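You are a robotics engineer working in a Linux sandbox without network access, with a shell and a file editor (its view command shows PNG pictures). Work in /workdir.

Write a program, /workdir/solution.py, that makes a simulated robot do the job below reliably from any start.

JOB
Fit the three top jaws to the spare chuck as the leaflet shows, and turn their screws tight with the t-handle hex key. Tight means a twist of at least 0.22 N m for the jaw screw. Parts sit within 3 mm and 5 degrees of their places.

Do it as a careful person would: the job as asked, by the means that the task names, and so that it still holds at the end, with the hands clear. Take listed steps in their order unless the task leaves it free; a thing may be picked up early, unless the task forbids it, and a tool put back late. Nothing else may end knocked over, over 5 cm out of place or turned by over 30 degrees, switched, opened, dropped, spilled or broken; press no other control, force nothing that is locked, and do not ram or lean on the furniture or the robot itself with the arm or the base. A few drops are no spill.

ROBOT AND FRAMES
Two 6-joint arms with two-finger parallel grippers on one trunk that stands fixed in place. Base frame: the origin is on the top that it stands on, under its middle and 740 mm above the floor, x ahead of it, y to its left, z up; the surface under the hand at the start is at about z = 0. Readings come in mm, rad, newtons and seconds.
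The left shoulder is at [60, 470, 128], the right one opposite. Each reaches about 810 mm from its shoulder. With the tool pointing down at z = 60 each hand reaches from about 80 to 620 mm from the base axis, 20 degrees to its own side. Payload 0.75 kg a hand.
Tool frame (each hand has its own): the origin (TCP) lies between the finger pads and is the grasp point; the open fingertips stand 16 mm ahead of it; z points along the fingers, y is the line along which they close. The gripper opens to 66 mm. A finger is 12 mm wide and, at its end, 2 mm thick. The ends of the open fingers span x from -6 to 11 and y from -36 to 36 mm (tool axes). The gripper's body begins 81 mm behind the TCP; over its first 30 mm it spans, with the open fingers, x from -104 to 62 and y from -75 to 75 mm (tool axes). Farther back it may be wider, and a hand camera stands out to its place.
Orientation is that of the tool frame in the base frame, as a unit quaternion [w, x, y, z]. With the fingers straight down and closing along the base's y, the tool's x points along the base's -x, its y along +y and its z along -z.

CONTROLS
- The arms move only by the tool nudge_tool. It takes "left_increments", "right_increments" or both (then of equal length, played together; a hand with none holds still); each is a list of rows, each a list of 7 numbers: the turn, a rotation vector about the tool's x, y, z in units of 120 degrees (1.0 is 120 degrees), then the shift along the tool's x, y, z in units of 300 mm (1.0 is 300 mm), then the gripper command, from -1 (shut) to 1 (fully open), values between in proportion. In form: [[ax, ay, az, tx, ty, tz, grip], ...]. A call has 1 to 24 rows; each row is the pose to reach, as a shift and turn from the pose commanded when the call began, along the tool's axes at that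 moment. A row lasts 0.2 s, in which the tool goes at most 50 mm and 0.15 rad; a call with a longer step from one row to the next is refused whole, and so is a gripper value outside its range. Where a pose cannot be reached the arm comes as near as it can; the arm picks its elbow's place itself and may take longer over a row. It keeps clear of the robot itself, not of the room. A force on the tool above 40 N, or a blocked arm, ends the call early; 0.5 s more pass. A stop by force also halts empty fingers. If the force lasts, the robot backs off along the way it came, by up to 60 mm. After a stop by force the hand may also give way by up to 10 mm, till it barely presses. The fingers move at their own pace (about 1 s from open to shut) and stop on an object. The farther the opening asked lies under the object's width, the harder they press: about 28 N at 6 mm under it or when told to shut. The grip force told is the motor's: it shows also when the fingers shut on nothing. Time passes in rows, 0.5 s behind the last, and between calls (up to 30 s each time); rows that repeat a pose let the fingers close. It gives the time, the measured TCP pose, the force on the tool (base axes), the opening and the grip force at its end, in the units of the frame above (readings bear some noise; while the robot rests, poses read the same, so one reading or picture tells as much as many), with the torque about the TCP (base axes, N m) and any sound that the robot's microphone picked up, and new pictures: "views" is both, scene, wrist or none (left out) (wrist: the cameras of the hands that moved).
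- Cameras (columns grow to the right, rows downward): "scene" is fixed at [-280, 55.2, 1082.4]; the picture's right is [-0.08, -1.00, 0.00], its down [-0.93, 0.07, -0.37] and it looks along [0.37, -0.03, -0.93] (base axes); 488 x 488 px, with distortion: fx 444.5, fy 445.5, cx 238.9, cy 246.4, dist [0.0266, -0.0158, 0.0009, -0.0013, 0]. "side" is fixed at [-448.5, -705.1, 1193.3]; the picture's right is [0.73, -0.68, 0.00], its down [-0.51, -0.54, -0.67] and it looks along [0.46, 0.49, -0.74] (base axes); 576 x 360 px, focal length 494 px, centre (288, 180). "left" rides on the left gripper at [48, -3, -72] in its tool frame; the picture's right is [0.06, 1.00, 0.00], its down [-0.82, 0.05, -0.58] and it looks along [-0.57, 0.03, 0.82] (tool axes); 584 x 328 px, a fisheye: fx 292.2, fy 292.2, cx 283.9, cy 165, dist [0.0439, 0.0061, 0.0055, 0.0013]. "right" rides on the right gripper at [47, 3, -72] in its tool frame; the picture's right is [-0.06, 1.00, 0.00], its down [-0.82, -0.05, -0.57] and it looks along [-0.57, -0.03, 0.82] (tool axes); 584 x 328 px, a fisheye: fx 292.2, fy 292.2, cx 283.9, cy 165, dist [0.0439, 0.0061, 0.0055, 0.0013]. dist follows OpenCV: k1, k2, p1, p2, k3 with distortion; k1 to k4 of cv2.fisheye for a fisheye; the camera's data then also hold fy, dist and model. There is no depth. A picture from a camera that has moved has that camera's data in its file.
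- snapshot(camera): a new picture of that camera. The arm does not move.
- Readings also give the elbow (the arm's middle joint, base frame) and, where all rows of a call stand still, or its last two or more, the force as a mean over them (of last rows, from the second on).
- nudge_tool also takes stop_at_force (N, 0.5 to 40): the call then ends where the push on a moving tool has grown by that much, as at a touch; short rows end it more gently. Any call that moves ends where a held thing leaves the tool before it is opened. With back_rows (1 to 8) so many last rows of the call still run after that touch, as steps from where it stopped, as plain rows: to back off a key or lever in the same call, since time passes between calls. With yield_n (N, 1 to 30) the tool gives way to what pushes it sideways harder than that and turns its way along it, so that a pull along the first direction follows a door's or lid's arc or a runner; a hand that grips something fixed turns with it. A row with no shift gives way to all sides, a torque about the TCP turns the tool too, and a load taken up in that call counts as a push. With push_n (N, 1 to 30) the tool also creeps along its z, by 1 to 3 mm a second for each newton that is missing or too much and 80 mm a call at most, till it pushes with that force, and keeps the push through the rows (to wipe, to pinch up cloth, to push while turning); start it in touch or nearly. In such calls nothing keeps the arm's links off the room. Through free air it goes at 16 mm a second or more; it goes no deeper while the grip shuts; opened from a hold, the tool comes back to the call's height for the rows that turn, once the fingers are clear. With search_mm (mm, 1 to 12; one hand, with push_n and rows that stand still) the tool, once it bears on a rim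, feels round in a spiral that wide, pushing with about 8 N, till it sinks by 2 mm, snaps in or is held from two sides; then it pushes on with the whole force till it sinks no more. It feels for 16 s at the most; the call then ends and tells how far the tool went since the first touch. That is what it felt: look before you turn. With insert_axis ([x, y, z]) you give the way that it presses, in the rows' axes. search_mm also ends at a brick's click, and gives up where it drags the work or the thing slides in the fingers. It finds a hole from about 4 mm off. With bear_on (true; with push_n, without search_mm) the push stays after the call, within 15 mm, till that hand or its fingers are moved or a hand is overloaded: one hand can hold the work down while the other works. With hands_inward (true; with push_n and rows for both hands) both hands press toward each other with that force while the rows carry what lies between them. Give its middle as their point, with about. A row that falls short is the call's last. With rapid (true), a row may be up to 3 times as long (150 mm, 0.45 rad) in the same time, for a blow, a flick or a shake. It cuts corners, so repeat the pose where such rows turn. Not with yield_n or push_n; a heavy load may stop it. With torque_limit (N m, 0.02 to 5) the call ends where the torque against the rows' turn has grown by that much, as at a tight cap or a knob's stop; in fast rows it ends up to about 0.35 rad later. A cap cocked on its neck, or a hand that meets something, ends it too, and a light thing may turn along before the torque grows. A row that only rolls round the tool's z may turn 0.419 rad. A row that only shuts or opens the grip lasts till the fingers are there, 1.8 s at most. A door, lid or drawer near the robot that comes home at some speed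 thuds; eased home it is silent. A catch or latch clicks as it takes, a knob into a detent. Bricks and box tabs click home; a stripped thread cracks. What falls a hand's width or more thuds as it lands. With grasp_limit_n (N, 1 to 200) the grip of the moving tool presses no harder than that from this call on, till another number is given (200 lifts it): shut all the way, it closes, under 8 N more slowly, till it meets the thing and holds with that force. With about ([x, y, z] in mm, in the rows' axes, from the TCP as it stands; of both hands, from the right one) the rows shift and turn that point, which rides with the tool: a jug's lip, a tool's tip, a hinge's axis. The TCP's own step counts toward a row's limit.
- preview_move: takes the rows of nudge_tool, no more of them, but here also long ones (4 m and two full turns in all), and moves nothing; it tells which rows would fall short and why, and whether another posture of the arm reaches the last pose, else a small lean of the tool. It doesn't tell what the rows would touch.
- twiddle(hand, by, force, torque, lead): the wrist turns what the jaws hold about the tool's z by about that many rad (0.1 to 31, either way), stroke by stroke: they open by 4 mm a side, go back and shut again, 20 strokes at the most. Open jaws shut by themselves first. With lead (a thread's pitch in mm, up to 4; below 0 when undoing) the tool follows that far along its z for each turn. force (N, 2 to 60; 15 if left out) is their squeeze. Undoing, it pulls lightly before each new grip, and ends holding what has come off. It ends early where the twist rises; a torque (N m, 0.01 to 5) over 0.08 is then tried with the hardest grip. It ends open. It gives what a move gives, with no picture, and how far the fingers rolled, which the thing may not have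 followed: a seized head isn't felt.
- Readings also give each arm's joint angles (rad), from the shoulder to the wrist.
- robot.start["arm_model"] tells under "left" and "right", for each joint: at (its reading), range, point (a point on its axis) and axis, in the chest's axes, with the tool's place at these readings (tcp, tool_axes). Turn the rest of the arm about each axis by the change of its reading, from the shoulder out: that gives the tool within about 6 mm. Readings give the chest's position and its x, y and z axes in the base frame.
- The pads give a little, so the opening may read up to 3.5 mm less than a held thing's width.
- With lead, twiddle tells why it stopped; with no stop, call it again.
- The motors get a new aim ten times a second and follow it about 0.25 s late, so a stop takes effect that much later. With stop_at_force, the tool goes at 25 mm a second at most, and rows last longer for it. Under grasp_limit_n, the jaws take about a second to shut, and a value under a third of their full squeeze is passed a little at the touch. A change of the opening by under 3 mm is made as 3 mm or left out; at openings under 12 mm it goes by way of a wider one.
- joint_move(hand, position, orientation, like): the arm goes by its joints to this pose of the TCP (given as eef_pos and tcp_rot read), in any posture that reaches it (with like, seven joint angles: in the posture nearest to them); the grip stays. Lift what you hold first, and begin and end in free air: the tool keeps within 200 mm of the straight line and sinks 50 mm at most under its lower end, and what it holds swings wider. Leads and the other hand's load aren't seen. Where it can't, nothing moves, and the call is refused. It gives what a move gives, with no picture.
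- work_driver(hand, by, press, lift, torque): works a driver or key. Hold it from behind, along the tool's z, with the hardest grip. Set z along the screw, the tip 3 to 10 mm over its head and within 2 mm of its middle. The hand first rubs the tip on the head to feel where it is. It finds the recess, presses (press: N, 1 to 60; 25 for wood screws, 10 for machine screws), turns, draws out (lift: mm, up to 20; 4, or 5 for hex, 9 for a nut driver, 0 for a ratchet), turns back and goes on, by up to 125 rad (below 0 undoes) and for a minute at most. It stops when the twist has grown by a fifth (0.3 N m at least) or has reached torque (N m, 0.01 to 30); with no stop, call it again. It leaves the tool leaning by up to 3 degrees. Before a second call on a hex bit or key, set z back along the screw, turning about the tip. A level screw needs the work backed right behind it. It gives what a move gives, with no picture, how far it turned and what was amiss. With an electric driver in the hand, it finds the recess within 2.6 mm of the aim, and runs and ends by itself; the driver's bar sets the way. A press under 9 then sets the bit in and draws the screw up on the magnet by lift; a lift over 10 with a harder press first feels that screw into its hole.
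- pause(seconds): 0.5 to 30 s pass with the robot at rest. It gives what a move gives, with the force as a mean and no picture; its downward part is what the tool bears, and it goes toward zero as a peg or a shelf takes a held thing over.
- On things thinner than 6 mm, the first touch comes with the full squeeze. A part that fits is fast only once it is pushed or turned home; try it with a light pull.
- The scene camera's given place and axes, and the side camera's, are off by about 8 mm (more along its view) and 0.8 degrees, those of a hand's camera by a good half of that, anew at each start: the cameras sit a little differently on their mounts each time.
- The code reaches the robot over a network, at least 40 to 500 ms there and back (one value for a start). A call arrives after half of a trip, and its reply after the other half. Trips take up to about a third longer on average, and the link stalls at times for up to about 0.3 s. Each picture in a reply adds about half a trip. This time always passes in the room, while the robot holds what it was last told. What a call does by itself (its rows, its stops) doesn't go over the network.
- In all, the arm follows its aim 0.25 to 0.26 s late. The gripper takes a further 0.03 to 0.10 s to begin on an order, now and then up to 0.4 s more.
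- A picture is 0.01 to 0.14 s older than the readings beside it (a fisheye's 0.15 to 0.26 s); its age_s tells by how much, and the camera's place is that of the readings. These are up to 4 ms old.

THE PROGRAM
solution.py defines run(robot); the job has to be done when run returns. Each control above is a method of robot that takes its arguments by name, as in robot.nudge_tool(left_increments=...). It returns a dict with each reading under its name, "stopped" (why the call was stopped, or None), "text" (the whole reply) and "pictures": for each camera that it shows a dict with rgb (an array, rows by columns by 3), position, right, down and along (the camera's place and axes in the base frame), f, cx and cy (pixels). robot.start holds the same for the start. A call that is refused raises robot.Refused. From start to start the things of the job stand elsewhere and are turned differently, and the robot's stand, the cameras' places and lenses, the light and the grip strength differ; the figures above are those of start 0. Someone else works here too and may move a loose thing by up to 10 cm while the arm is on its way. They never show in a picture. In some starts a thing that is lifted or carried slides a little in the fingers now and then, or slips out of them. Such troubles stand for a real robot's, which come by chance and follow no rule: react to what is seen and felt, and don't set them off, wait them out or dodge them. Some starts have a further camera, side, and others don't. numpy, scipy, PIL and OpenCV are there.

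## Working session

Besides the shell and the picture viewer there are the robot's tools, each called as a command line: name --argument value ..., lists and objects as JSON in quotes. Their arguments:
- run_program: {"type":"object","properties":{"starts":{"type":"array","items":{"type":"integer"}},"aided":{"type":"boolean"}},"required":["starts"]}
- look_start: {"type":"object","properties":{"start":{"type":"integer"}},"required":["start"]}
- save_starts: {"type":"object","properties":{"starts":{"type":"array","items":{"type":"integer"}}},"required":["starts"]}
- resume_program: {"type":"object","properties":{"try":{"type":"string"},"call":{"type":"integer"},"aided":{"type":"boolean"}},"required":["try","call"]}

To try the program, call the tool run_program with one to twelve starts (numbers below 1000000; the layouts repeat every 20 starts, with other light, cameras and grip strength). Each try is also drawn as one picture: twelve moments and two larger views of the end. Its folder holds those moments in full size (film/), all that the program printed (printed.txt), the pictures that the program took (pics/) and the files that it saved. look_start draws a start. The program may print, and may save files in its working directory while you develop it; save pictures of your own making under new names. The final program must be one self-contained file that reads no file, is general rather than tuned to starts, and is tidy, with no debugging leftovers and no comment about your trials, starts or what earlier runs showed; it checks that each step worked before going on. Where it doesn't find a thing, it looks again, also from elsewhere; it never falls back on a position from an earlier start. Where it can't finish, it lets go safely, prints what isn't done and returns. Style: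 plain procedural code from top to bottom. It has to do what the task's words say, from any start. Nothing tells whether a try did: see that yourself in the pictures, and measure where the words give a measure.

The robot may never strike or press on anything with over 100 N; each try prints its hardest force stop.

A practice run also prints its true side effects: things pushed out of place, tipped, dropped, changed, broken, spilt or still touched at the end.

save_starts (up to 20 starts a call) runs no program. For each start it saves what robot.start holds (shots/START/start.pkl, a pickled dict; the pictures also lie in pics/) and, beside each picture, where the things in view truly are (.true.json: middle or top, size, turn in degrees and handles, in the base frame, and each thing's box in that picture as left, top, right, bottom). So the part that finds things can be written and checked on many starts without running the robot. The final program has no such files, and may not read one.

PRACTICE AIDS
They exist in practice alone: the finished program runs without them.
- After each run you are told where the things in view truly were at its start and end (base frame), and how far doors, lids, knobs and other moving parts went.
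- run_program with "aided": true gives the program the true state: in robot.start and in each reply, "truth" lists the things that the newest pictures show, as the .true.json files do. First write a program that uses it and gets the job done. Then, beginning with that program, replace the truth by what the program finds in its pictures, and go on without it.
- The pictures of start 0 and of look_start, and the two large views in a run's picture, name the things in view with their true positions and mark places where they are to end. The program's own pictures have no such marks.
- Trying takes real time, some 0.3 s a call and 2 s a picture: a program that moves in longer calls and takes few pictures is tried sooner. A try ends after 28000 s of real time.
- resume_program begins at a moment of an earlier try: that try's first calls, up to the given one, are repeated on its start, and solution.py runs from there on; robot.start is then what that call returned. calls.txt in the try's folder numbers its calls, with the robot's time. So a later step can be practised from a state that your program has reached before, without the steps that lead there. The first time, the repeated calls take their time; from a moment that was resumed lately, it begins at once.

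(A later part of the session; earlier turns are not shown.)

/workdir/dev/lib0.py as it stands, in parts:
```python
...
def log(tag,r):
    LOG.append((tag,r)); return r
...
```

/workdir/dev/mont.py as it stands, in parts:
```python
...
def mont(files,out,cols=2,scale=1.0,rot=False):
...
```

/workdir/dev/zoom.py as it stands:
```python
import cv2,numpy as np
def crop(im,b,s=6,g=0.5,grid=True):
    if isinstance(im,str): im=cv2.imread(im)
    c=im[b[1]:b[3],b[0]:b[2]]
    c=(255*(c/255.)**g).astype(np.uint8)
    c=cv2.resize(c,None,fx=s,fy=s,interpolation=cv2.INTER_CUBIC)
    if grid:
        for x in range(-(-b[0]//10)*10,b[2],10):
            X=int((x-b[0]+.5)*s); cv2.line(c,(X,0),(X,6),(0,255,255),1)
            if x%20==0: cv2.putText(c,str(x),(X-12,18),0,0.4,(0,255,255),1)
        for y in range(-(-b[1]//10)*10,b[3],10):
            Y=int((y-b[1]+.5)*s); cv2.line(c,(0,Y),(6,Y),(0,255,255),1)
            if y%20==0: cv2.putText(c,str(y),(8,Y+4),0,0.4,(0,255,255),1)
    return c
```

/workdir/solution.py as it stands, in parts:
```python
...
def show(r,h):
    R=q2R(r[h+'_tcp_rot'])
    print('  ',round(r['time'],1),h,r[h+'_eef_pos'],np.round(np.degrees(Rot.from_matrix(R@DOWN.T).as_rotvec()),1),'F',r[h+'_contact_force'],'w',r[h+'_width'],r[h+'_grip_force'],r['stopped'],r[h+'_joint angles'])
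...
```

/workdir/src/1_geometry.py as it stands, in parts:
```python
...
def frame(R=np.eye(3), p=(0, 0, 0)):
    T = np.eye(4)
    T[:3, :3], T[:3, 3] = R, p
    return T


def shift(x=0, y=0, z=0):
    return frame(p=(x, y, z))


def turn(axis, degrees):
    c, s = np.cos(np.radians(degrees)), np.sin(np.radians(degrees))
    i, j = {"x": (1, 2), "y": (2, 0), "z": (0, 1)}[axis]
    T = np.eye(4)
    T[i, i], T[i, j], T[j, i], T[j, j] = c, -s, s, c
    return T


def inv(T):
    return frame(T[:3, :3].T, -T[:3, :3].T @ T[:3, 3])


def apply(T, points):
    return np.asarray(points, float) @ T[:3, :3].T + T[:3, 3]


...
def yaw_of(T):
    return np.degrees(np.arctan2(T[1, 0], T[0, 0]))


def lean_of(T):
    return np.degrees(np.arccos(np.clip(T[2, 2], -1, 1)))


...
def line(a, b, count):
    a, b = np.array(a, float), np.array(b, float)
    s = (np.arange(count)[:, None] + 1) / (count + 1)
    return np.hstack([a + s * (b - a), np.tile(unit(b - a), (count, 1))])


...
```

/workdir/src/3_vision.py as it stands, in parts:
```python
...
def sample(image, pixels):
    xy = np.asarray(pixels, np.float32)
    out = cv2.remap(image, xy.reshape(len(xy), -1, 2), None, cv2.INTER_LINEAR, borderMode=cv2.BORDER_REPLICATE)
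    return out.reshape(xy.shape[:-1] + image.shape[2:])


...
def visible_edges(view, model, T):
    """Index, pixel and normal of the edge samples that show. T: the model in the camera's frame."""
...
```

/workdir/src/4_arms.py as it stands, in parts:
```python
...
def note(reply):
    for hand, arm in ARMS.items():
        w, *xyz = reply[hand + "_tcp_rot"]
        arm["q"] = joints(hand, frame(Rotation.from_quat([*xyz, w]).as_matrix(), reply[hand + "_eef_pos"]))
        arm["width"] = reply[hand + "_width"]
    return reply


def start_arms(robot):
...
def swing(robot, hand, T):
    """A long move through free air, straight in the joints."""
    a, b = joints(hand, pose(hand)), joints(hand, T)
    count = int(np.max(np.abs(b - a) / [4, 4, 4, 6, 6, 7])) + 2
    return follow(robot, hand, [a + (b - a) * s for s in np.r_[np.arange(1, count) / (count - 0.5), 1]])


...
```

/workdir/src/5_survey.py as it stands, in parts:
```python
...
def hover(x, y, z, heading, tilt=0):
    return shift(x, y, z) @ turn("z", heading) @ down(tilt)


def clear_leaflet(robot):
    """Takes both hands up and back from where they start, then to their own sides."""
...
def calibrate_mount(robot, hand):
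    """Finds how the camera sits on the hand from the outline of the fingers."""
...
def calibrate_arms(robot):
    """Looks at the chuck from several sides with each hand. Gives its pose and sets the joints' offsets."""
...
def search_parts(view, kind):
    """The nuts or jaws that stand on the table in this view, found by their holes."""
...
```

View /workdir/start0/pics/000_scene.png

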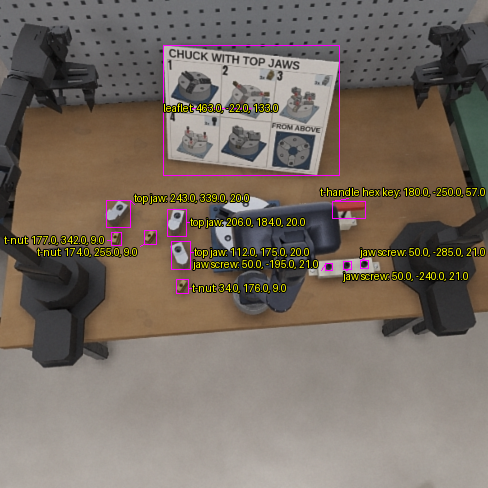

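```bash
cd /workdir; ls runs/006_start8/pics | head -80; ls runs/007_start5/pics; cat dev/mont.py; cat dev/tri.py | head -40; cat dev/models0.py | tail -30; cat dev/joint.py; python3 - <<'E'
import pickle
s=pickle.load(open('shots/8/start.pkl','rb'))
print(s.keys())
import json
print(open('shots/8/pics/000_scene.true.json').read()[:2500])
E
```

```text
000_left.json
000_left.png
000_right.json
000_right.png
000_scene.json
000_scene.png
000_side.json
000_side.png
006_left.json
006_left.png
009_left.json
009_left.png
013_left.json
013_left.png
016_left.json
016_left.png
020_left.json
020_left.png
023_left.json
023_left.png
027_left.json
027_left.png
031_left.json
031_left.png
034_right.json
034_right.png
038_right.json
038_right.png
041_right.json
041_right.png
045_right.json
045_right.png
048_right.json
048_right.png
052_right.json
052_right.png
055_right.json
055_right.png
059_right.json
059_right.png
101_right.json
101_right.png
105_right.json
105_right.png
108_right.json
108_right.png
112_right.json
112_right.png
115_right.json
115_right.png
119_right.json
119_right.png
122_right.json
122_right.png
126_right.json
126_right.png
129_right.json
129_right.png
133_right.json
133_right.png
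136_right.json
136_right.png
140_right.json
140_right.png
143_right.json
143_right.png
147_right.json
147_right.png
152_right.json
152_right.png
155_right.json
155_right.png
159_right.json
159_right.png
162_right.json
162_right.png
166_right.json
166_right.png
000_left.json
000_left.png
000_right.json
000_right.png
000_scene.json
000_scene.png
000_side.json
000_side.png
007_left.json
007_left.png
011_left.json
011_left.png
015_right.json
015_right.png
018_right.json
018_right.png
029_left.json
029_left.png
038_left.json
038_left.png
047_left.json
047_left.png
056_left.json
056_left.png
065_left.json
065_left.png
074_left.json
074_left.png
084_left.json
084_left.png
093_left.json
093_left.png
102_left.json
102_left.png
110_left.json
110_left.png
119_left.json
119_left.png
128_right.json
128_right.png
136_right.json
136_right.png
144_right.json
144_right.png
153_right.json
153_right.png
161_right.json
161_right.png
169_right.json
169_right.png
177_right.json
177_right.png
185_right.json
185_right.png
import sys,glob,cv2,numpy as np,os
def mont(files,out,cols=2,scale=1.0,rot=False):
    ims=[]
    for f in files:
        im=cv2.imread(f) if isinstance(f,str) else f
        if rot: im=im[::-1,::-1].copy()
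        im=cv2.resize(im,None,fx=scale,fy=scale,interpolation=cv2.INTER_CUBIC if scale>1 else cv2.INTER_AREA)
        if isinstance(f,str): cv2.putText(im,os.path.basename(f)[:-4],(3,14),0,0.5,(0,255,255),1)
        ims.append(im)
    H=max(i.shape[0] for i in ims);W=max(i.shape[1] for i in ims)
    ims=[cv2.copyMakeBorder(i,0,H-i.shape[0],0,W-i.shape[1],0) for i in ims]
    while len(ims)%cols: ims.append(ims[0]*0)
    cv2.imwrite(out,np.vstack([np.hstack(ims[i:i+cols]) for i in range(0,len(ims),cols)]))
if __name__=='__main__':
    mont(sys.argv[5:],sys.argv[1],int(sys.argv[2]),float(sys.argv[3]),int(sys.argv[4]))
import sys;sys.path.insert(0,'dev')
from vis import *
import pickle
from zoom import crop
from mont import mont
def pics(run):
    out=[];last=None
    for tag,r in pickle.load(open(f'runs/{run}/log.pkl','rb')):
        if 'time' in r: last=r
        for c,p in (r.get('pictures') or {}).items():
            if c in('left','right') and tag!='start': out.append((c,p,last))
    return out
def tool(r,h):
    q=r[h+'_tcp_rot']; return frame(Rotation.from_quat([*q[1:],q[0]]).as_matrix(),r[h+'_eef_pos'])
        line((g.t0,-g.w,T+g.th),(g.t0,g.w,T+g.th),8),line((g.t1,-g.w,T+g.th),(g.t1,g.w,T+g.th),8),line((g.t0,-g.w,T),(g.t0,g.w,T),8),line((g.t1,-g.w,T),(g.t1,g.w,T),8)]
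    e+=[ring(g.bd,g.H,20,g.br*.5,g.br*.866025),ring(g.R,g.H-g.ch,50,first=13,last=107)]
    a=np.radians(np.linspace(11,109,14))
    solids.append(prism([(20,g.w)]+[(g.R*np.cos(x),g.R*np.sin(x)) for x in a]+[(20*-.5+g.w*.866,20*.866+g.w*.5)],g.pt,g.H-g.ch))
    one=shape(solids,e)
    plate=shape([drum(g.R,0,T-g.bot,sides=24)],[line((g.pa,-g.pa+8,g.pt),(g.pa,g.pa-8,g.pt),3)])
    return joined(*[placed(one,turn('z',a)) for a in (0,120,240)],plate) if extra else one
NUT=dict(l=15,bw=8.5,bh=7,nw=5.6,nh=18.5,hr=4.3)
def nut(d=NUT):
    g=type('g',(),d)
    e=[line((-g.l,g.nw,g.nh),(g.l,g.nw,g.nh),14),line((-g.l,g.nw,g.bh),(g.l,g.nw,g.bh),14),line((-g.l,g.bw,g.bh),(g.l,g.bw,g.bh),14),line((-g.l,g.bw,0),(g.l,g.bw,0),14)]
    for x in (-g.l,g.l):
        e+=[line((x,g.nw,g.bh),(x,g.nw,g.nh),5),line((x,g.bw,0),(x,g.bw,g.bh),3),line((x,g.nw,g.bh),(x,g.bw,g.bh),1),line((x,0,g.nh),(x,g.nw,g.nh),4),line((x,0,0),(x,g.bw,0),5)]
    return shape([box(-g.l,g.l,-g.bw,g.bw,0,g.bh),box(-g.l,g.l,-g.nw,g.nw,0,g.nh)],both_sides(e)+[ring(g.hr,g.nh,16)])
JAW=dict(x0=-31.5,x1=31.5,w=15,nw=4.5,xc=-20,xs=-3,h1=28,h2=40,hx=14,hr=8.7,g0=-17,g1=-7,gh=3.5,sw=6.2,sh=3.5)
def jaw(d=JAW):
    g=type('g',(),d)
    nose=[(g.x0,-g.nw),(g.xc,-g.w),(g.xs,-g.w),(g.xs,g.w),(g.xc,g.w),(g.x0,g.nw)]
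    e=[line((g.x0,g.nw,g.h2),(g.xc,g.w,g.h2),7),line((g.xc,g.w,g.h2),(g.xs,g.w,g.h2),8),line((g.xs,0,g.h2),(g.xs,g.w,g.h2),6),line((g.x0,0,g.h2),(g.x0,g.nw,g.h2),2),
       line((g.xs,g.w,g.h1),(g.x1,g.w,g.h1),16),line((g.x1,0,g.h1),(g.x1,g.w,g.h1),7),line((g.xs,0,g.h1),(g.xs,g.w,g.h1),5),line((g.xs,g.w,g.h1),(g.xs,g.w,g.h2),4),
       line((g.x1,g.w,0),(g.x1,g.w,g.h1),8),line((g.xc,g.w,0),(g.xc,g.w,g.h2),8),line((g.x0,g.nw,0),(g.x0,g.nw,g.h2),8),
       line((g.g1,g.w,0),(g.x1,g.w,0),8),line((g.x0,g.nw,0),(g.xc,g.w,0),3),line((g.x1,g.sw,0),(g.x1,g.w,0),3),
       line((g.g0,g.w,g.gh),(g.g1,g.w,g.gh),4),line((g.g0,g.w,0),(g.g0,g.w,g.gh),1),line((g.g1,g.w,0),(g.g1,g.w,g.gh),1),line((g.x1,0,g.sh),(g.x1,g.sw,g.sh),3),line((g.x1,g.sw,0),(g.x1,g.sw,g.sh),1)]
    return shape([prism(nose,0,g.h2),box(g.xs-1,g.x1,-g.w,g.w,0,g.h1)],both_sides(e)+[ring(g.hr,g.h1,24,g.hx)])
def draw(pic,items,s=2,blocked=(),g=0.7):
    im=cv2.resize((255*(pic['rgb'][:,:,::-1]/255.)**g).astype(np.uint8),None,fx=s,fy=s,interpolation=cv2.INTER_CUBIC)
    for k,(m,T) in enumerate(items):
        i,uv,n=visible_edges(pic,m,T,blocked)
        for p in uv: cv2.circle(im,tuple(int(v) for v in np.round(((p+.5)*s-.5)*16)),int(16*max(.8,s*.35)),[(0,0,255),(0,255,0),(255,0,255),(255,255,0)][k%4],-1,cv2.LINE_AA,4)
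    return im
from tri import *
from models0 import draw
def joint(fn,d,free,items,reaches=(3,3,2,2,2,1.5),sig=2.0,verbose=True,prior=None):
    """items: list of [pic,T,blocked]"""
    d=dict(d); d0=dict(d)
    for reach in reaches:
        m=fn(d); dm=[]
        for k in free:
            e=dict(d); e[k]+=1e-3; dm.append((fn(e)['edges'][:,:3]-m['edges'][:,:3])/1e-3)
        n=len(free); A=np.eye(n)/sig**2; b=np.array([(d0[k]-d[k])/sig**2 for k in free]); keep=[];res=[]
        for it in items:
            pic,T,bl=it[:3]
            i,uv,nr=visible_edges(pic,m,T,bl)
            if len(i)<12: keep.append(None); continue
            off,cl=find_steps(pic,uv,nr,reach); w=cl*np.where(crowding(uv,nr),.2,1)/(1+(off/(.35*reach))**2)**2
            P=m['edges'][i,:3]
            J=np.column_stack([((project(pic,apply(T@exp(x),P))-uv)*nr).sum(1)/1e-4 for x in np.eye(6)*1e-4])
            K=np.column_stack([((project(pic,apply(T,P+x[i]*1e-3))-uv)*nr).sum(1)/1e-3 for x in dm]) if n else np.zeros((len(i),0))
            Hp=J.T@(w[:,None]*J)+np.diag([100,100,100,.003,.003,.003]); Hpk=J.T@(w[:,None]*K); g=J.T@(w*off)
            Hi=np.linalg.inv(Hp)
            A+=K.T@(w[:,None]*K)-Hpk.T@Hi@Hpk; b+=K.T@(w*off)-Hpk.T@Hi@g
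            keep.append((Hi,Hpk,g)); res.append(np.mean(np.minimum(2*cl,1)*(np.abs(off)<.7)))
        x=np.linalg.solve(A,b) if n else np.zeros(0)
        for k,v in zip(free,x): d[k]+=v
        for it,kp in zip(items,keep):
            if kp: it[1]=it[1]@exp(kp[0]@(kp[2]-kp[1]@x))
    if verbose:
        s=np.sqrt(np.diag(np.linalg.inv(A)))*.4
        print(' '.join(f'{k}={d[k]:.2f}({e:.2f})' for k,e in zip(free,s))); print('shares',np.round(res,2))
    return d
_d,_m=pickle.load(open('v/fi.pkl','rb'))
MOUNT8={h:_m[100,h][0] for h in('left','right')}   # tool in camera frame, start 8
def blocked8(c,r): return placed(fingers(r[c+'_width']),MOUNT8[c])['solids']
def truecam8(c,r): return tool(r,c)@inv(MOUNT8[c])
def rect(p,T,ax,rng,s=6,g=.5):
    """ax: function (u,v)->xyz in model"""
    u,v=np.meshgrid(np.arange(rng[0],rng[1],1/s),np.arange(rng[3],rng[2],-1/s))
    uv=project(p,apply(T,np.stack(np.broadcast_arrays(*ax(u,v)),-1)))
    im=cv2.remap(p['rgb'][:,:,::-1].copy(),uv.astype(np.float32),None,cv2.INTER_CUBIC)
    im=(255*(im/255.)**g).astype(np.uint8)
    for x in range(-200,200,5):
        X=int((x-rng[0])*s); Y=int((rng[3]-x)*s); l=12 if x%10==0 else 6
        cv2.line(im,(X,0),(X,l),(0,0,255),1); cv2.line(im,(0,Y),(l,Y),(0,0,255),1)
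        if x%10==0: cv2.putText(im,str(x),(X-8,25),0,.45,(0,0,255),1); cv2.putText(im,str(x),(14,Y+4),0,.45,(0,0,255),1)
    return im
def calib(shots):
    """shots: (c,pic,reading) list with different widths; tool in camera frame"""
    c,p,r=shots[0]; T0=inv(camera_pose(p))@tool(r,c); m=fingers(r[c+'_width']); m['solids']=[]
    T,s=slide_search(p,m,[T0@shift(z=z) for z in(-9,-6,-3,0,3,6,9)],pixels=28)
    for c,p,r in list(shots)*2:
        m=fingers(r[c+'_width']); m['solids']=[]
        T,sh,H=fit(p,m,T,prior=T0,spread=(.006,.006,.006,5,5,5))
    return T,sh
dict_keys(['stopped', 'text', 'time', 'left_eef_pos', 'left_tcp_rot', 'left_contact_force', 'left_wrist_torque', 'left_width', 'left_grip_force', 'left_joint angles', 'left_elbow', 'right_eef_pos', 'right_tcp_rot', 'right_contact_force', 'right_wrist_torque', 'right_width', 'right_grip_force', 'right_joint angles', 'right_elbow', 'chest position', 'chest axes', 'pictures', 'arm_model'])
{"time_s": 0.0, "things": [{"name": "t-nut", "centre": [15.0, 172.0, 9.0], "size": [30.0, 17.0, 18.0], "yaw": 12.0, "tilt": 0, "foot_top_z": [0.0, 19.0], "box": [198, 206, 212, 221]}, {"name": "top jaw", "centre": [185.0, 137.0, 20.0], "size": [63.0, 30.0, 40.0], "yaw": 33.0, "tilt": 0, "foot_top_z": [0.0, 40.0], "box": [264, 176, 286, 205]}, {"name": "t-nut", "centre": [4.0, 232.0, 9.0], "size": [30.0, 17.0, 18.0], "yaw": -18.0, "tilt": 0, "foot_top_z": [0.0, 19.0], "box": [182, 190, 196, 201]}, {"name": "top jaw", "centre": [177.0, 238.0, 20.0], "size": [63.0, 30.0, 40.0], "yaw": -30.0, "tilt": 0, "foot_top_z": [0.0, 40.0], "box": [237, 150, 263, 169]}, {"name": "t-nut", "centre": [55.0, 306.0, 9.0], "size": [30.0, 17.0, 18.0], "yaw": -3.0, "tilt": 0, "foot_top_z": [0.0, 19.0], "box": [186, 157, 200, 170]}, {"name": "top jaw",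 "centre": [248.0, 365.0, 20.0], "size": [63.0, 30.0, 40.0], "yaw": -26.0, "tilt": 0, "foot_top_z": [0.0, 40.0], "box": [236, 100, 262, 119]}, {"name": "jaw screw", "centre": [50.0, -195.0, 21.0], "size": [16.0, 16.0, 30.0], "yaw": -90.0, "tilt": 0, "foot_top_z": [6.0, 36.0], "box": [296, 330, 304, 339]}, {"name": "jaw screw", "centre": [50.0, -240.0, 21.0], "size": [16.0, 16.0, 30.0], "yaw": -90.0, "tilt": 0, "foot_top_z": [6.0, 36.0], "box": [307, 348, 315, 357]}, {"name": "jaw screw", "centre": [50.0, -285.0, 21.0], "size": [16.0, 16.0, 30.0], "yaw": -90.0, "tilt": 0, "foot_top_z": [6.0, 36.0], "box": [319, 367, 327, 375]}, {"name": "t-handle hex key", "centre": [180.0, -250.0, 57.0], "size": [84.0, 18.0, 102.0], "yaw": -90.0, "tilt": 0, "foot_top_z": [6.0, 108.0], "box": [355, 299, 384, 337]}]}
```

```bash
cd /workdir; cat > build.sh <<'E'
#!/bin/bash
# usage: build.sh            -> final program
#        build.sh dev/xx.py  -> with hooks and that file
cd /workdir
cat src/[1-9]*.py > /tmp/sol.py
if [ -n "$1" ]; then cat dev/hook.py "$@" >> /tmp/sol.py; fi
python3 -m pyflakes /tmp/sol.py 2>/dev/null | grep -v redefinition | head
python3 -c "import ast;ast.parse(open('/tmp/sol.py').read())" && cp /tmp/sol.py solution.py
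E
chmod +x build.sh
cat > dev/hook.py <<'E'


# ================= DEV HOOKS
import pickle, time, os, traceback
np.set_printoptions(precision=1, suppress=True, linewidth=200)
DEV = {"n": 0, "log": [], "views": [], "time": 0, "truth": None, "out": open("dev.txt", "w")}
def dp(*a):
    print(f"[{DEV['n']} {DEV['time']:.0f}s]", *a, file=DEV["out"], flush=True)
def P(T):
    return f"({T[0,3]:.1f},{T[1,3]:.1f},{T[2,3]:.1f} yaw {yaw_of(T):.1f} lean {lean_of(T):.1f})"
class Spy:
    def __init__(self, robot):
        self.r = robot; self.start = robot.start; self.Refused = robot.Refused
        DEV["truth"] = robot.start.get("truth")
    def __getattr__(self, name):
        f = getattr(self.r, name)
        def call(**k):
            r = f(**k)
            DEV["n"] += 1
            DEV["time"] = r.get("time", DEV["time"])
            if r.get("truth"): DEV["truth"] = r["truth"]
            DEV["log"].append((DEV["n"], name, k, {a: b for a, b in r.items() if a != "pictures"}))
            if r.get("stopped"): dp("  STOP", name, r["stopped"][:200])
            return r
        return call
_look = look
def look(robot, hand):
    v = _look(robot, hand); v["n"] = DEV["n"]; v["fits"] = []; v["truth"] = DEV["truth"]; DEV["views"].append(v); return v
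_locate = locate
def locate(view, model, *a, **k):
    r = _locate(view, model, *a, **k)
    if "fits" in view and r[1] > 0.3:
        view["fits"].append((visible_edges(view, model, inv(view["camera"]) @ r[0])[1], r[1], r[0]))
    return r
def checkpoint(name, state):
    pickle.dump((DEV["n"], ARMS, state), open(f"ck_{name}.pkl", "wb")); dp("checkpoint", name)
def restore(robot, path):
    n, arms, state = pickle.load(open(path, "rb"))
    DEV["n"] = n; ARMS.update(arms); note(robot.start); return state
def finish():
    pickle.dump(DEV["log"], open("log.pkl", "wb"))
    pickle.dump([{k: x for k, x in v.items() if k not in ("smooth", "maps")} for v in DEV["views"]], open("views.pkl", "wb"))
def run(robot):
    t = time.process_time()
    try:
        main(Spy(robot))
    except Exception:
        print(traceback.format_exc()[-900:]); dp(traceback.format_exc())
    finally:
        finish(); print("calls", DEV["n"], "time", round(DEV["time"]), "cpu", round(time.process_time() - t))
E
cat > dev/r1.py <<'E'
def main(robot):
    start_arms(robot)
    clear_leaflet(robot)
    for h in ARMS:
        calibrate_mount(robot, h); dp(h, "mount", P(ARMS[h]["mount"]))
    chuck = calibrate_arms(robot)
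    print("chuck", P(chuck), ARMS["left"]["offset"], ARMS["right"]["offset"])
    checkpoint("cal", chuck)
    th = robot.start["truth"]; th = th["things"] if isinstance(th, dict) else th
    for x, y, hd in ((130, 190, 150), (120, 320, 120), (260, 360, 120), (270, 220, 150)):
        swing(robot, "left", hover(x, y, 150, hd, 0))
        v = look(robot, "left")
        for kind, name in (("nut", "t-nut"), ("jaw", "top jaw")):
            for T, share, shown in search_parts(v, kind):
                t = min((t for t in th if t["name"] == name), key=lambda t: np.linalg.norm(T[:2, 3] - t["centre"][:2]))
                if share > 0.5: dp(kind, P(T), round(share, 2), round(shown, 2), "err", T[:2, 3] - t["centre"][:2], t["yaw"])
    swing(robot, "left", REST["left"])
    for x, y, z, hd, tilt in ((120, -220, 170, -170, 0), (200, -220, 190, -170, -10), (120, -300, 170, -120, 0)):
        swing(robot, "right", hover(x, y + chuck[1, 3], z, hd, tilt)); look(robot, "right")
    print(os.getcwd(), os.path.exists("/workdir/build.sh"))
E
./build.sh dev/r1.py
cat > dev/show.py <<'E'
"""python3 dev/show.py run out cols scale [n ...] : views with overlays (rotated upright)"""
import sys,pickle,cv2,numpy as np,glob
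sys.path.insert(0,'dev')
from mont import mont
def overlay(v,s=1,g=.75,best=None,marks=True):
    im=cv2.resize((255*(v['rgb'][:,:,::-1]/255.)**g).astype(np.uint8),None,fx=s,fy=s,interpolation=cv2.INTER_CUBIC)
    for k,(uv,sh,T) in enumerate(v['fits'] if marks else []):
        c=(0,255,0) if sh>.6 else (0,0,255)
        for p in uv: cv2.circle(im,tuple(int(x) for x in np.round(((p+.5)*s-.5)*16)),int(16*max(.6,s*.3)),c,-1,cv2.LINE_AA,4)
    cv2.putText(im,f"{v['n']} {v['hand']} "+' '.join(f'{f[1]:.2f}' for f in v['fits'][-6:]),(3,14),0,.5,(0,255,255),1)
    return im
if __name__=='__main__':
    V=pickle.load(open(glob.glob(f'runs/{sys.argv[1]}')[0]+'/views.pkl','rb'))
    ns=sys.argv[5:]; marks='raw' not in ns; ns=[n for n in ns if n!='raw']
    def sel(n):
        return not ns or any((int(a.split('-')[0])<=n<=int(a.split('-')[-1])) for a in ns)
    mont([overlay(v,float(sys.argv[4]),marks=marks) for v in V if sel(v['n'])],sys.argv[2],int(sys.argv[3]))
E
```

```text
(no output)
```

run_program --starts '[8,0]' --aided true

```text
start 8: the program ran to its end; ended at 120 s after 68 calls; force stops 0; side effects: none; picture: runs/009_start8/film.png
truly, at the start (base frame, mm): t-nut middle [15.0, 172.0, 9.0], turned 12.0 degrees; top jaw middle [185.0, 137.0, 20.0], turned 33.0 degrees; t-nut middle [4.0, 232.0, 9.0], turned -18.0 degrees; top jaw middle [177.0, 238.0, 20.0], turned -30.0 degrees; t-nut middle [55.0, 306.0, 9.0], turned -3.0 degrees; top jaw middle [248.0, 365.0, 20.0], turned -26.0 degrees; jaw screw middle [50.0, -195.0, 21.0], turned -90.0 degrees; jaw screw middle [50.0, -240.0, 21.0], turned -90.0 degrees; jaw screw middle [50.0, -285.0, 21.0], turned -90.0 degrees; t-handle hex key middle [180.0, -250.0, 57.0], turned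 -90.0 degrees
truly, at the end (base frame, mm): t-nut middle [15.0, 172.0, 9.0], turned 12.0 degrees; top jaw middle [185.0, 137.0, 20.0], turned 33.0 degrees; t-nut middle [4.0, 232.0, 9.0], turned -18.0 degrees; top jaw middle [177.0, 238.0, 20.0], turned -30.0 degrees; t-nut middle [55.0, 306.0, 9.0], turned -3.0 degrees; top jaw middle [248.0, 365.0, 20.0], turned -26.0 degrees; jaw screw middle [50.0, -195.0, 21.0], turned -90.0 degrees; jaw screw middle [50.0, -240.0, 21.0], turned -90.0 degrees; jaw screw middle [50.0, -285.0, 21.0], turned -90.0 degrees; t-handle hex key middle [180.0, -250.0, 57.0], turned -90.0 degrees; leaflet middle [411.0, 35.0, 133.0], turned -82.0 degrees
chuck (160.1,0.6,79.0 yaw -59.3 lean 0.0) [ 0.2 -0.3  0.2 -0.8 -0.1  0.8] [-0.5 -0.2  0.6  2.1 -0.9  2.3]
/workdir/runs/009_start8 True
calls 68 time 120 cpu 11

start 0: the program ran to its end; ended at 116 s after 68 calls; force stops 0; side effects: none; picture: runs/009_start0/film.png
truly, at the start (base frame, mm): t-nut middle [34.0, 176.0, 9.0], turned -36.0 degrees; top jaw middle [206.0, 184.0, 20.0], turned -16.0 degrees; t-nut middle [174.0, 255.0, 9.0], turned -34.0 degrees; top jaw middle [112.0, 175.0, 20.0], turned 20.0 degrees; t-nut middle [177.0, 342.0, 9.0], turned -16.0 degrees; top jaw middle [243.0, 339.0, 20.0], turned -35.0 degrees; jaw screw middle [50.0, -195.0, 21.0], turned -90.0 degrees; jaw screw middle [50.0, -240.0, 21.0], turned -90.0 degrees; jaw screw middle [50.0, -285.0, 21.0], turned -90.0 degrees; t-handle hex key middle [180.0, -250.0, 57.0], turned -90.0 degrees; leaflet middle [463.0, -22.0, 133.0], turned -101.0 degrees
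truly, at the end (base frame, mm): t-nut middle [34.0, 176.0, 9.0], turned -36.0 degrees; top jaw middle [206.0, 184.0, 20.0], turned -16.0 degrees; t-nut middle [174.0, 255.0, 9.0], turned -34.0 degrees; top jaw middle [112.0, 175.0, 20.0], turned 20.0 degrees; t-nut middle [177.0, 342.0, 9.0], turned -16.0 degrees; top jaw middle [243.0, 339.0, 20.0], turned -35.0 degrees; jaw screw middle [50.0, -195.0, 21.0], turned -90.0 degrees; jaw screw middle [50.0, -240.0, 21.0], turned -90.0 degrees; jaw screw middle [50.0, -285.0, 21.0], turned -90.0 degrees; t-handle hex key middle [180.0, -250.0, 57.0], turned -90.0 degrees; leaflet middle [463.0, -22.0, 133.0], turned -101.0 degrees
chuck (160.8,-0.1,79.0 yaw -60.5 lean 0.0) [-0.7 -0.3 -0.1  0.5 -1.6  0.3] [ 0.4 -0.2  0.3 -1.3 -0.7 -2.2]
/workdir/runs/009_start0 True
calls 68 time 116 cpu 10
```

```bash
cd /workdir; cat runs/009_start8/dev.txt runs/009_start0/dev.txt; python3 dev/show.py 009_start0 v/a.png 3 1 20-70
```

```text
[12 22s] left mount (45.5,-5.9,-68.5 yaw 86.6 lean 35.0)
[18 28s] right mount (39.6,1.9,-72.4 yaw 93.5 lean 35.0)
[46 83s] checkpoint cal
[49 87s] jaw (246.8,368.4,1.1 yaw -25.0 lean 0.3) 0.87 1.0 err [-1.2  3.4] -26.0
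[49 87s] jaw (177.1,239.7,0.2 yaw -29.5 lean 0.2) 0.74 1.0 err [0.1 1.7] -30.0
[49 87s] jaw (186.0,138.2,0.1 yaw 34.2 lean 0.1) 0.76 1.0 err [1.  1.2] 33.0
[52 92s] nut (55.2,305.3,-2.0 yaw -1.9 lean 0.0) 0.84 0.92 err [ 0.2 -0.7] -3.0
[52 92s] jaw (178.6,238.8,-0.5 yaw -29.5 lean 0.2) 0.71 1.0 err [1.6 0.8] -30.0
[52 92s] jaw (187.3,137.7,-0.4 yaw 33.5 lean 0.1) 0.83 1.0 err [2.3 0.7] 33.0
[52 92s] jaw (248.7,367.3,0.1 yaw -25.0 lean 0.2) 0.72 0.95 err [0.7 2.3] -26.0
[55 98s] jaw (247.8,365.3,0.4 yaw -25.0 lean 0.1) 0.84 0.78 err [-0.2  0.3] -26.0
[58 104s] nut (454.8,216.2,-0.1 yaw -4.2 lean 0.0) 0.57 1.0 err [399.8 -89.8] -3.0
[58 104s] jaw (185.7,136.0,-0.2 yaw 34.2 lean 0.1) 0.77 0.51 err [ 0.7 -1. ] 33.0
[12 21s] left mount (46.6,-3.3,-73.5 yaw 86.6 lean 34.6)
[18 27s] right mount (45.3,1.3,-71.8 yaw 93.5 lean 34.9)
[46 80s] checkpoint cal
[49 84s] nut (177.7,255.3,1.0 yaw 145.9 lean 2.5) 0.88 1.0 err [3.7 0.3] -34.0
[49 84s] nut (234.0,11.4,0.4 yaw 64.1 lean 0.0) 0.51 0.89 err [  60.  -243.6] -34.0
[49 84s] jaw (248.1,338.7,1.0 yaw -35.2 lean 0.4) 0.84 0.99 err [ 5.1 -0.3] -35.0
[49 84s] jaw (209.9,183.5,0.9 yaw -16.5 lean 0.1) 0.68 1.0 err [ 3.9 -0.5] -16.0
[49 84s] jaw (115.4,175.5,0.6 yaw 19.4 lean 0.0) 0.86 1.0 err [3.4 0.5] 20.0
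[52 89s] nut (182.6,341.9,-0.4 yaw 164.1 lean 0.6) 0.84 1.0 err [ 5.6 -0.1] -16.0
[52 89s] nut (177.6,253.2,-0.3 yaw 144.1 lean 3.5) 0.76 1.0 err [ 3.6 -1.8] -34.0
[52 89s] jaw (210.1,182.8,1.1 yaw -16.5 lean 0.2) 0.77 1.0 err [ 4.1 -1.2] -16.0
[52 89s] jaw (115.2,175.5,1.4 yaw 19.0 lean 0.3) 0.73 0.72 err [3.2 0.5] 20.0
[55 95s] nut (176.6,250.8,-1.8 yaw 142.2 lean 4.1) 0.69 0.67 err [ 2.6 -4.2] -34.0
[55 95s] jaw (248.0,336.3,1.8 yaw -35.0 lean 0.1) 0.76 1.0 err [ 5.  -2.7] -35.0
[58 100s] jaw (209.9,182.3,1.2 yaw -16.5 lean 0.1) 0.88 0.47 err [ 3.9 -1.7] -16.0
```

View /workdir/v/a.png

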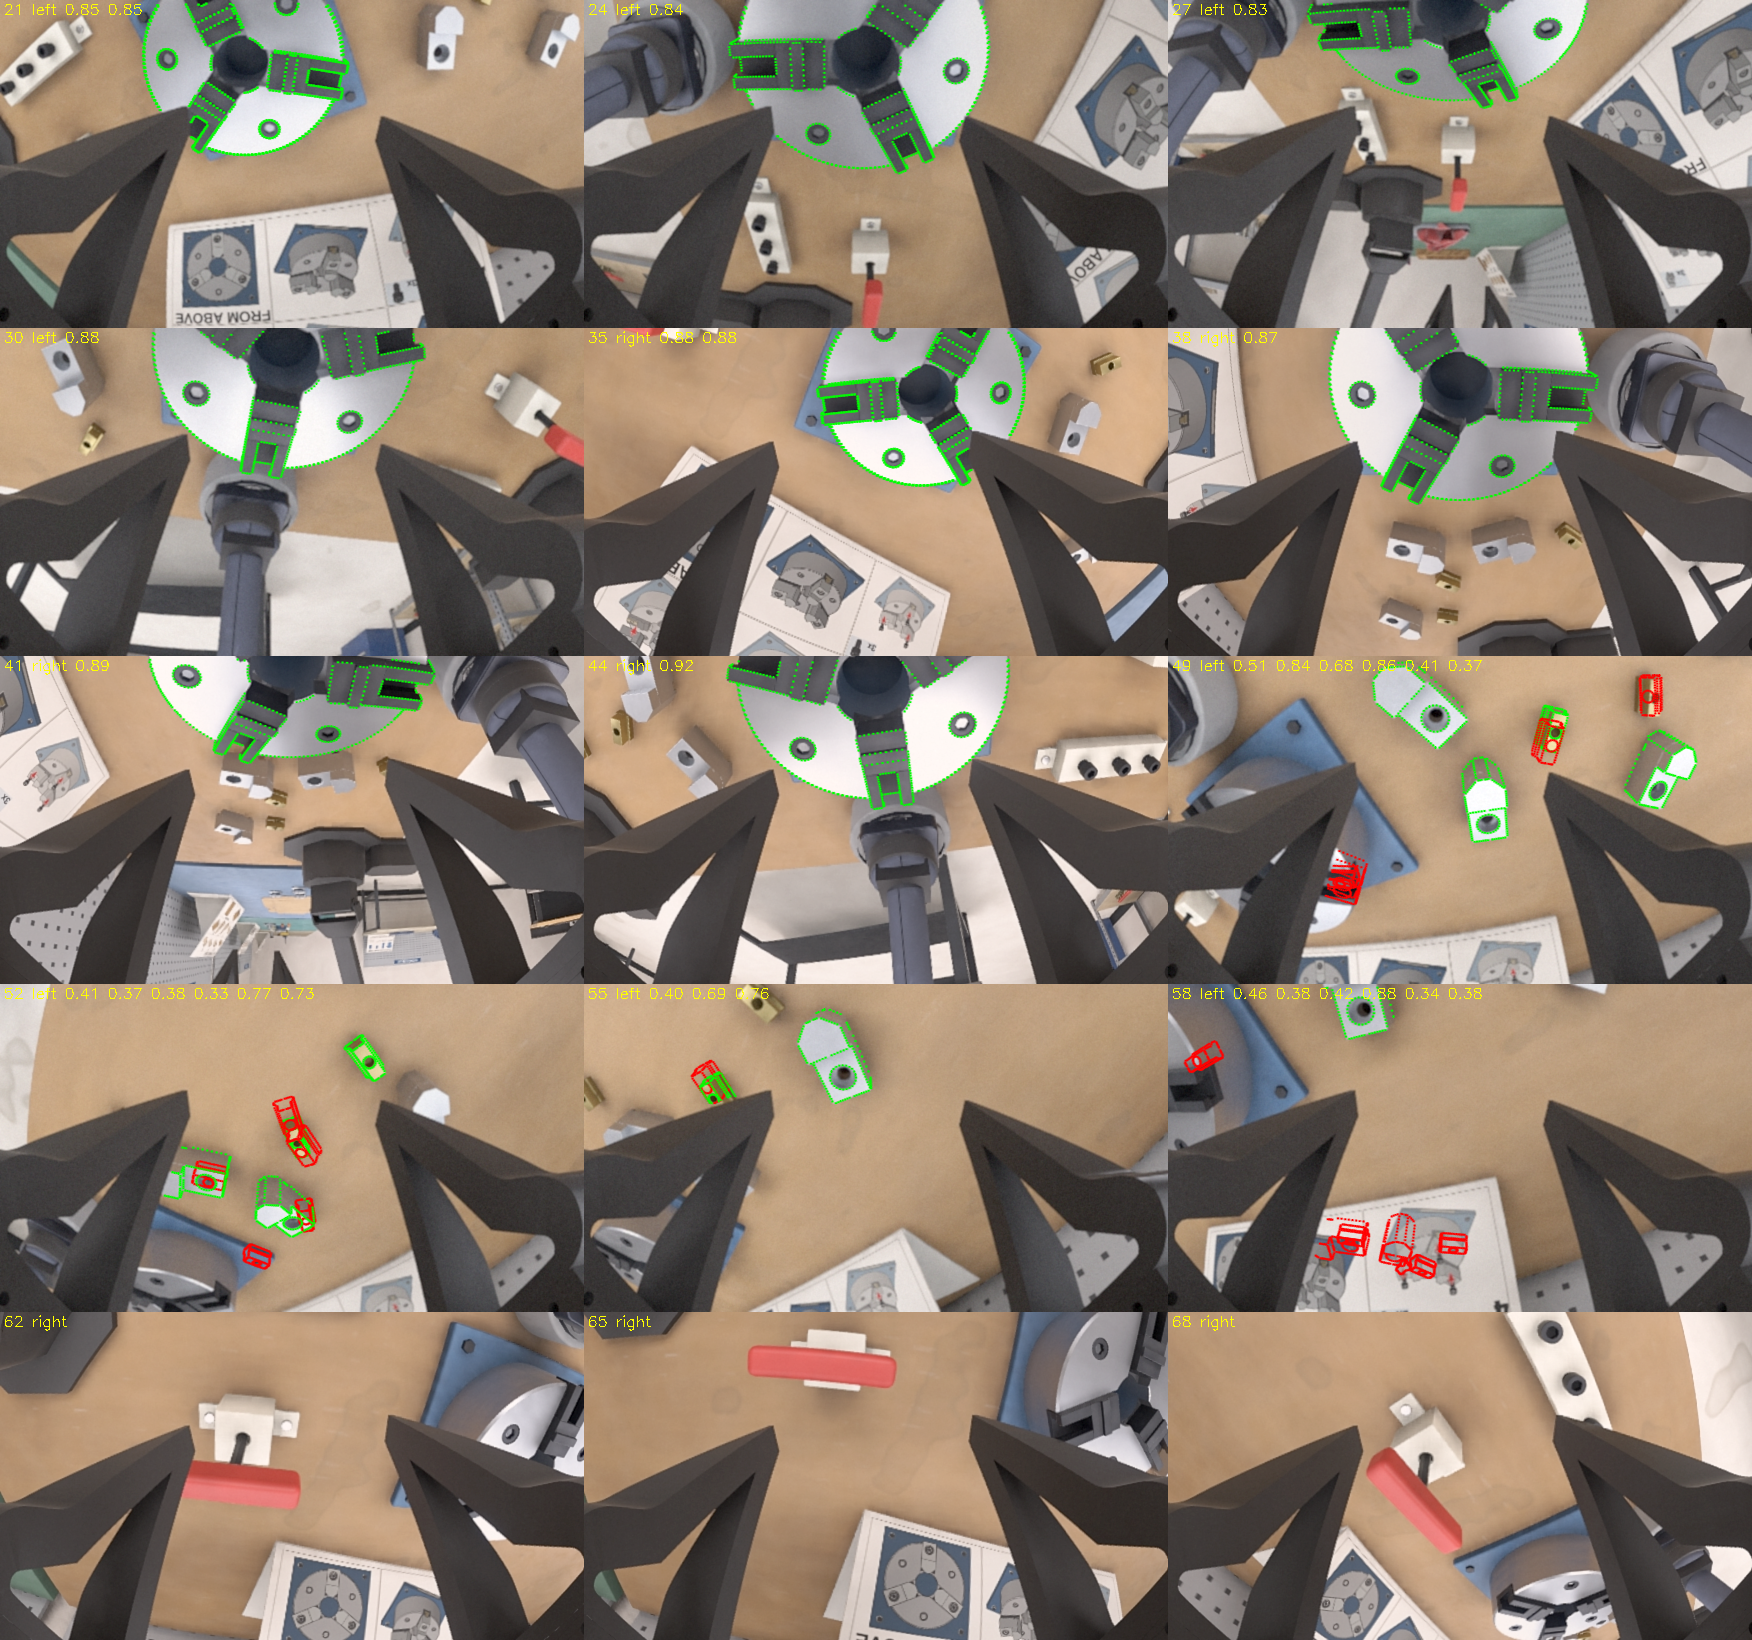

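```bash
cd /workdir; python3 - <<'E'
import pickle
T=pickle.load(open('runs/008_start11/txt.pkl','rb'))
seen=set()
for t in T:
    k=t[:40]
    if k not in seen: seen.add(k); print(repr(t[:600])); print()
L=pickle.load(open('runs/009_start0/log.pkl','rb'))
print(L[20][3].keys()); print(L[21][1],L[21][3]['text'])
E
```

```text
'every row is in reach'

"left hand would fall short: row 2 (row 2: the arm would meet the robot's body; short by 37.0 mm and 0.0 rad; no clear posture reaches the last pose from here; it does with the tool turned by [-0.227, 0.105, -0.07] rad about the base axes)"

'left hand would fall short: row 1, 2 (row 1: joint 6 at its end (1 is at the shoulder); short by 20.0 mm and 1.309 rad; another posture of the arm reaches the last pose)'

dict_keys(['stopped', 'text', 'taken', 'truth'])
nudge_tool time: 37.0
left_eef_pos: [162.7, 9.9, 175.8]
left_tcp_rot: [0.001, 0.705, 0.71, 0.004]
left_contact_force: [0.9, -2.1, 3.1]
left_wrist_torque: [0.09, 0.03, 0.01]
left_width: 66.1
left_grip_force: 0.0
left_joint angles: [1.354, 0.403, 0.0, 1.185, -0.009, 1.559, -0.209]
left_elbow: [97.0, 302.0, 381.1]
right_eef_pos: [199.6, -329.4, 226.1]
right_tcp_rot: [-0.003, -0.498, 0.867, -0.008]
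right_contact_force: [-1.1, -0.6, 0.0]
right_wrist_torque: [0.02, 0.02, 0.0]
right_width: 66.1
right_grip_force: 0.0
right_joint angles: [0.803, -0.527, 0.0, 2.068, -0.014, 1.613, -0.241]
right_elbow: [-9.1, -541.2, 417.1]
left joints allow a turn about the tool's z of: [2.793, -3.142]
chest position: [-0.1, 0.2, 128.0]
chest axes: [[1.0, 0.0, 0.0], [0.0, 1.0, 0.0], [0.0, 0.0, 1.0]]
```

```bash
cd /workdir; cat > dev/leaf.py <<'E'
import sys,pickle,json,time
exec(''.join(open(f'src/{f}').read() for f in ('1_geometry.py','2_models.py','3_vision.py')))
def find_leaflet(picture):
    """The leaflet's pose in the scene picture: where its front is much whiter than what lies round it."""
    white = cv2.GaussianBlur(picture["rgb"].min(2).astype(np.float32), (0, 0), 1.5)
    camera = inv(frame(np.column_stack([picture["right"], picture["down"], picture["along"]]), picture["position"]))

    def border(out):
        corners = [(-96.5 + 0.364 * z, y, z) for y, z in
                   ((-210 - out, 250), (-210 - out, -out), (210 + out, -out), (210 + out, 250))]
        return np.vstack([line(a, b, 16)[:, :3] for a, b in zip(corners, corners[1:])])

    places = np.array([(x, y, 0) for x in range(330, 560, 4) for y in range(-200, 201, 5)])
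    best = (-np.inf, None)
    for yaw in range(-30, 31, 2):
        shades = []
        for out in (-8, 8):
            P = apply(camera, places[:, None] + apply(turn("z", yaw), border(out)))
            shades.append(sample(white, P[..., :2] / P[..., 2:] * picture["f"] + [picture["cx"], picture["cy"]]))
        score = np.clip(shades[0] - shades[1], -40, 40).mean(1)
        if score.max() > best[0]:
            best = (score.max(), shift(*places[score.argmax()]) @ turn("z", yaw))
    return best
import glob
for s in range(20):
    st=pickle.load(open(f'shots/{s}/start.pkl','rb'))
    th=[t for f in glob.glob(f'shots/{s}/pics/*.true.json') for t in json.load(open(f))['things'] if t['name']=='leaflet'][0]
    t=time.time(); sc,T=find_leaflet(st['pictures']['scene'])
    print(s,round(float(sc)),th['centre'][:2],th['size'],np.round(T[:2,3]-th['centre'][:2]),round(yaw_of(T)-90-th['yaw']),round(time.time()-t,1),np.round(st['pictures']['scene']['position']))
E
python3 dev/leaf.py
```

```text
0 40 [463.0, -22.0] [420.0, 193.0, 265.0] [19. -3.] -3 0.5 [-280.   55. 1082.]
1 35 [388.0, -63.0] [420.0, 193.0, 265.0] [18. 18.] 0 0.5 [-115. -130.  977.]Traceback (most recent call last):
  File "/workdir/dev/leaf.py", line 27, in <module>
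    th=[t for f in glob.glob(f'shots/{s}/pics/*.true.json') for t in json.load(open(f))['things'] if t['name']=='leaflet'][0]
       ~~~~~~~~~~~~~~~~~~~~~~~~~~~~~~~~~~~~~~~~~~~~~~~~~~~~~~~~~~~~~~~~~~~~~~~~~~~~~~~~~~~~~~~~~~~~~~~~~~~~~~~~~~~~~~~~~~~^^^
IndexError: list index out of range
```

```bash
cd /workdir; sed -i "s/if t\['name'\]=='leaflet'\]\[0\]/if t['name']=='leaflet']; th=th[0] if th else dict(centre=[0,0],size=0,yaw=0)/" dev/leaf.py; python3 dev/leaf.py; python3 dev/mont.py v/a.png 4 0.9 0 shots/{2,3,5,7,9,11,14,17}/pics/000_scene.png
```

```text
0 40 [463.0, -22.0] [420.0, 193.0, 265.0] [19. -3.] -3 0.5 [-280.   55. 1082.]
1 35 [388.0, -63.0] [420.0, 193.0, 265.0] [18. 18.] 0 0.5 [-115. -130.  977.]
2 40 [0, 0] 0 [454.   5.] -100 0.5 [-356.  -84. 1491.]
3 40 [0, 0] 0 [430.  -5.] -86 0.5 [-327. -128. 1496.]
4 35 [441.0, -109.0] [420.0, 193.0, 265.0] [ 9. 19.] 1 0.5 [-152.  201.  978.]
5 32 [380.0, 65.0] [420.0, 193.0, 265.0] [-14. -20.] -1 0.5 [-112.   71. 1000.]
6 35 [393.0, -113.0] [420.0, 193.0, 265.0] [  9. -17.] -1 0.5 [-368.    9. 1329.]
7 33 [456.0, -94.0] [420.0, 193.0, 265.0] [10.  9.] 0 0.5 [-214.  334. 1327.]
8 40 [0, 0] 0 [438.  50.] -82 0.5 [-245. -457. 1428.]
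9 40 [0, 0] 0 [402.  20.] -100 0.5 [-329.    9. 1472.]
10 36 [412.0, -117.0] [420.0, 193.0, 265.0] [-2. 22.] 2 0.5 [-192.   -8. 1054.]
11 23 [451.0, 41.0] [420.0, 193.0, 265.0] [-9.  9.] 0 0.5 [-132.  -78. 1076.]
12 40 [463.0, 102.0] [420.0, 193.0, 265.0] [-9. -2.] -1 0.5 [-134.   63. 1124.]
13 40 [447.0, -61.0] [420.0, 193.0, 265.0] [ 7. -4.] -1 0.5 [-384.  110. 1420.]
14 40 [387.0, -59.0] [420.0, 193.0, 265.0] [ 23. -16.] 0 0.5 [-404.  -99. 1444.]
15 34 [425.0, 104.0] [420.0, 193.0, 265.0] [ 5. -4.] -1 0.5 [-102. -178.  972.]
16 39 [0, 0] 0 [422. -30.] -102 0.5 [ 216.  153. 1138.]
17 28 [420.0, -114.0] [420.0, 193.0, 265.0] [22.  9.] 1 0.5 [-188. -353. 1345.]
18 33 [477.0, -34.0] [420.0, 193.0, 265.0] [  1. -11.] 0 0.5 [ 158.  -39. 1014.]
19 40 [0, 0] 0 [486. -25.] -86 0.5 [-107.  -79. 1138.]
```

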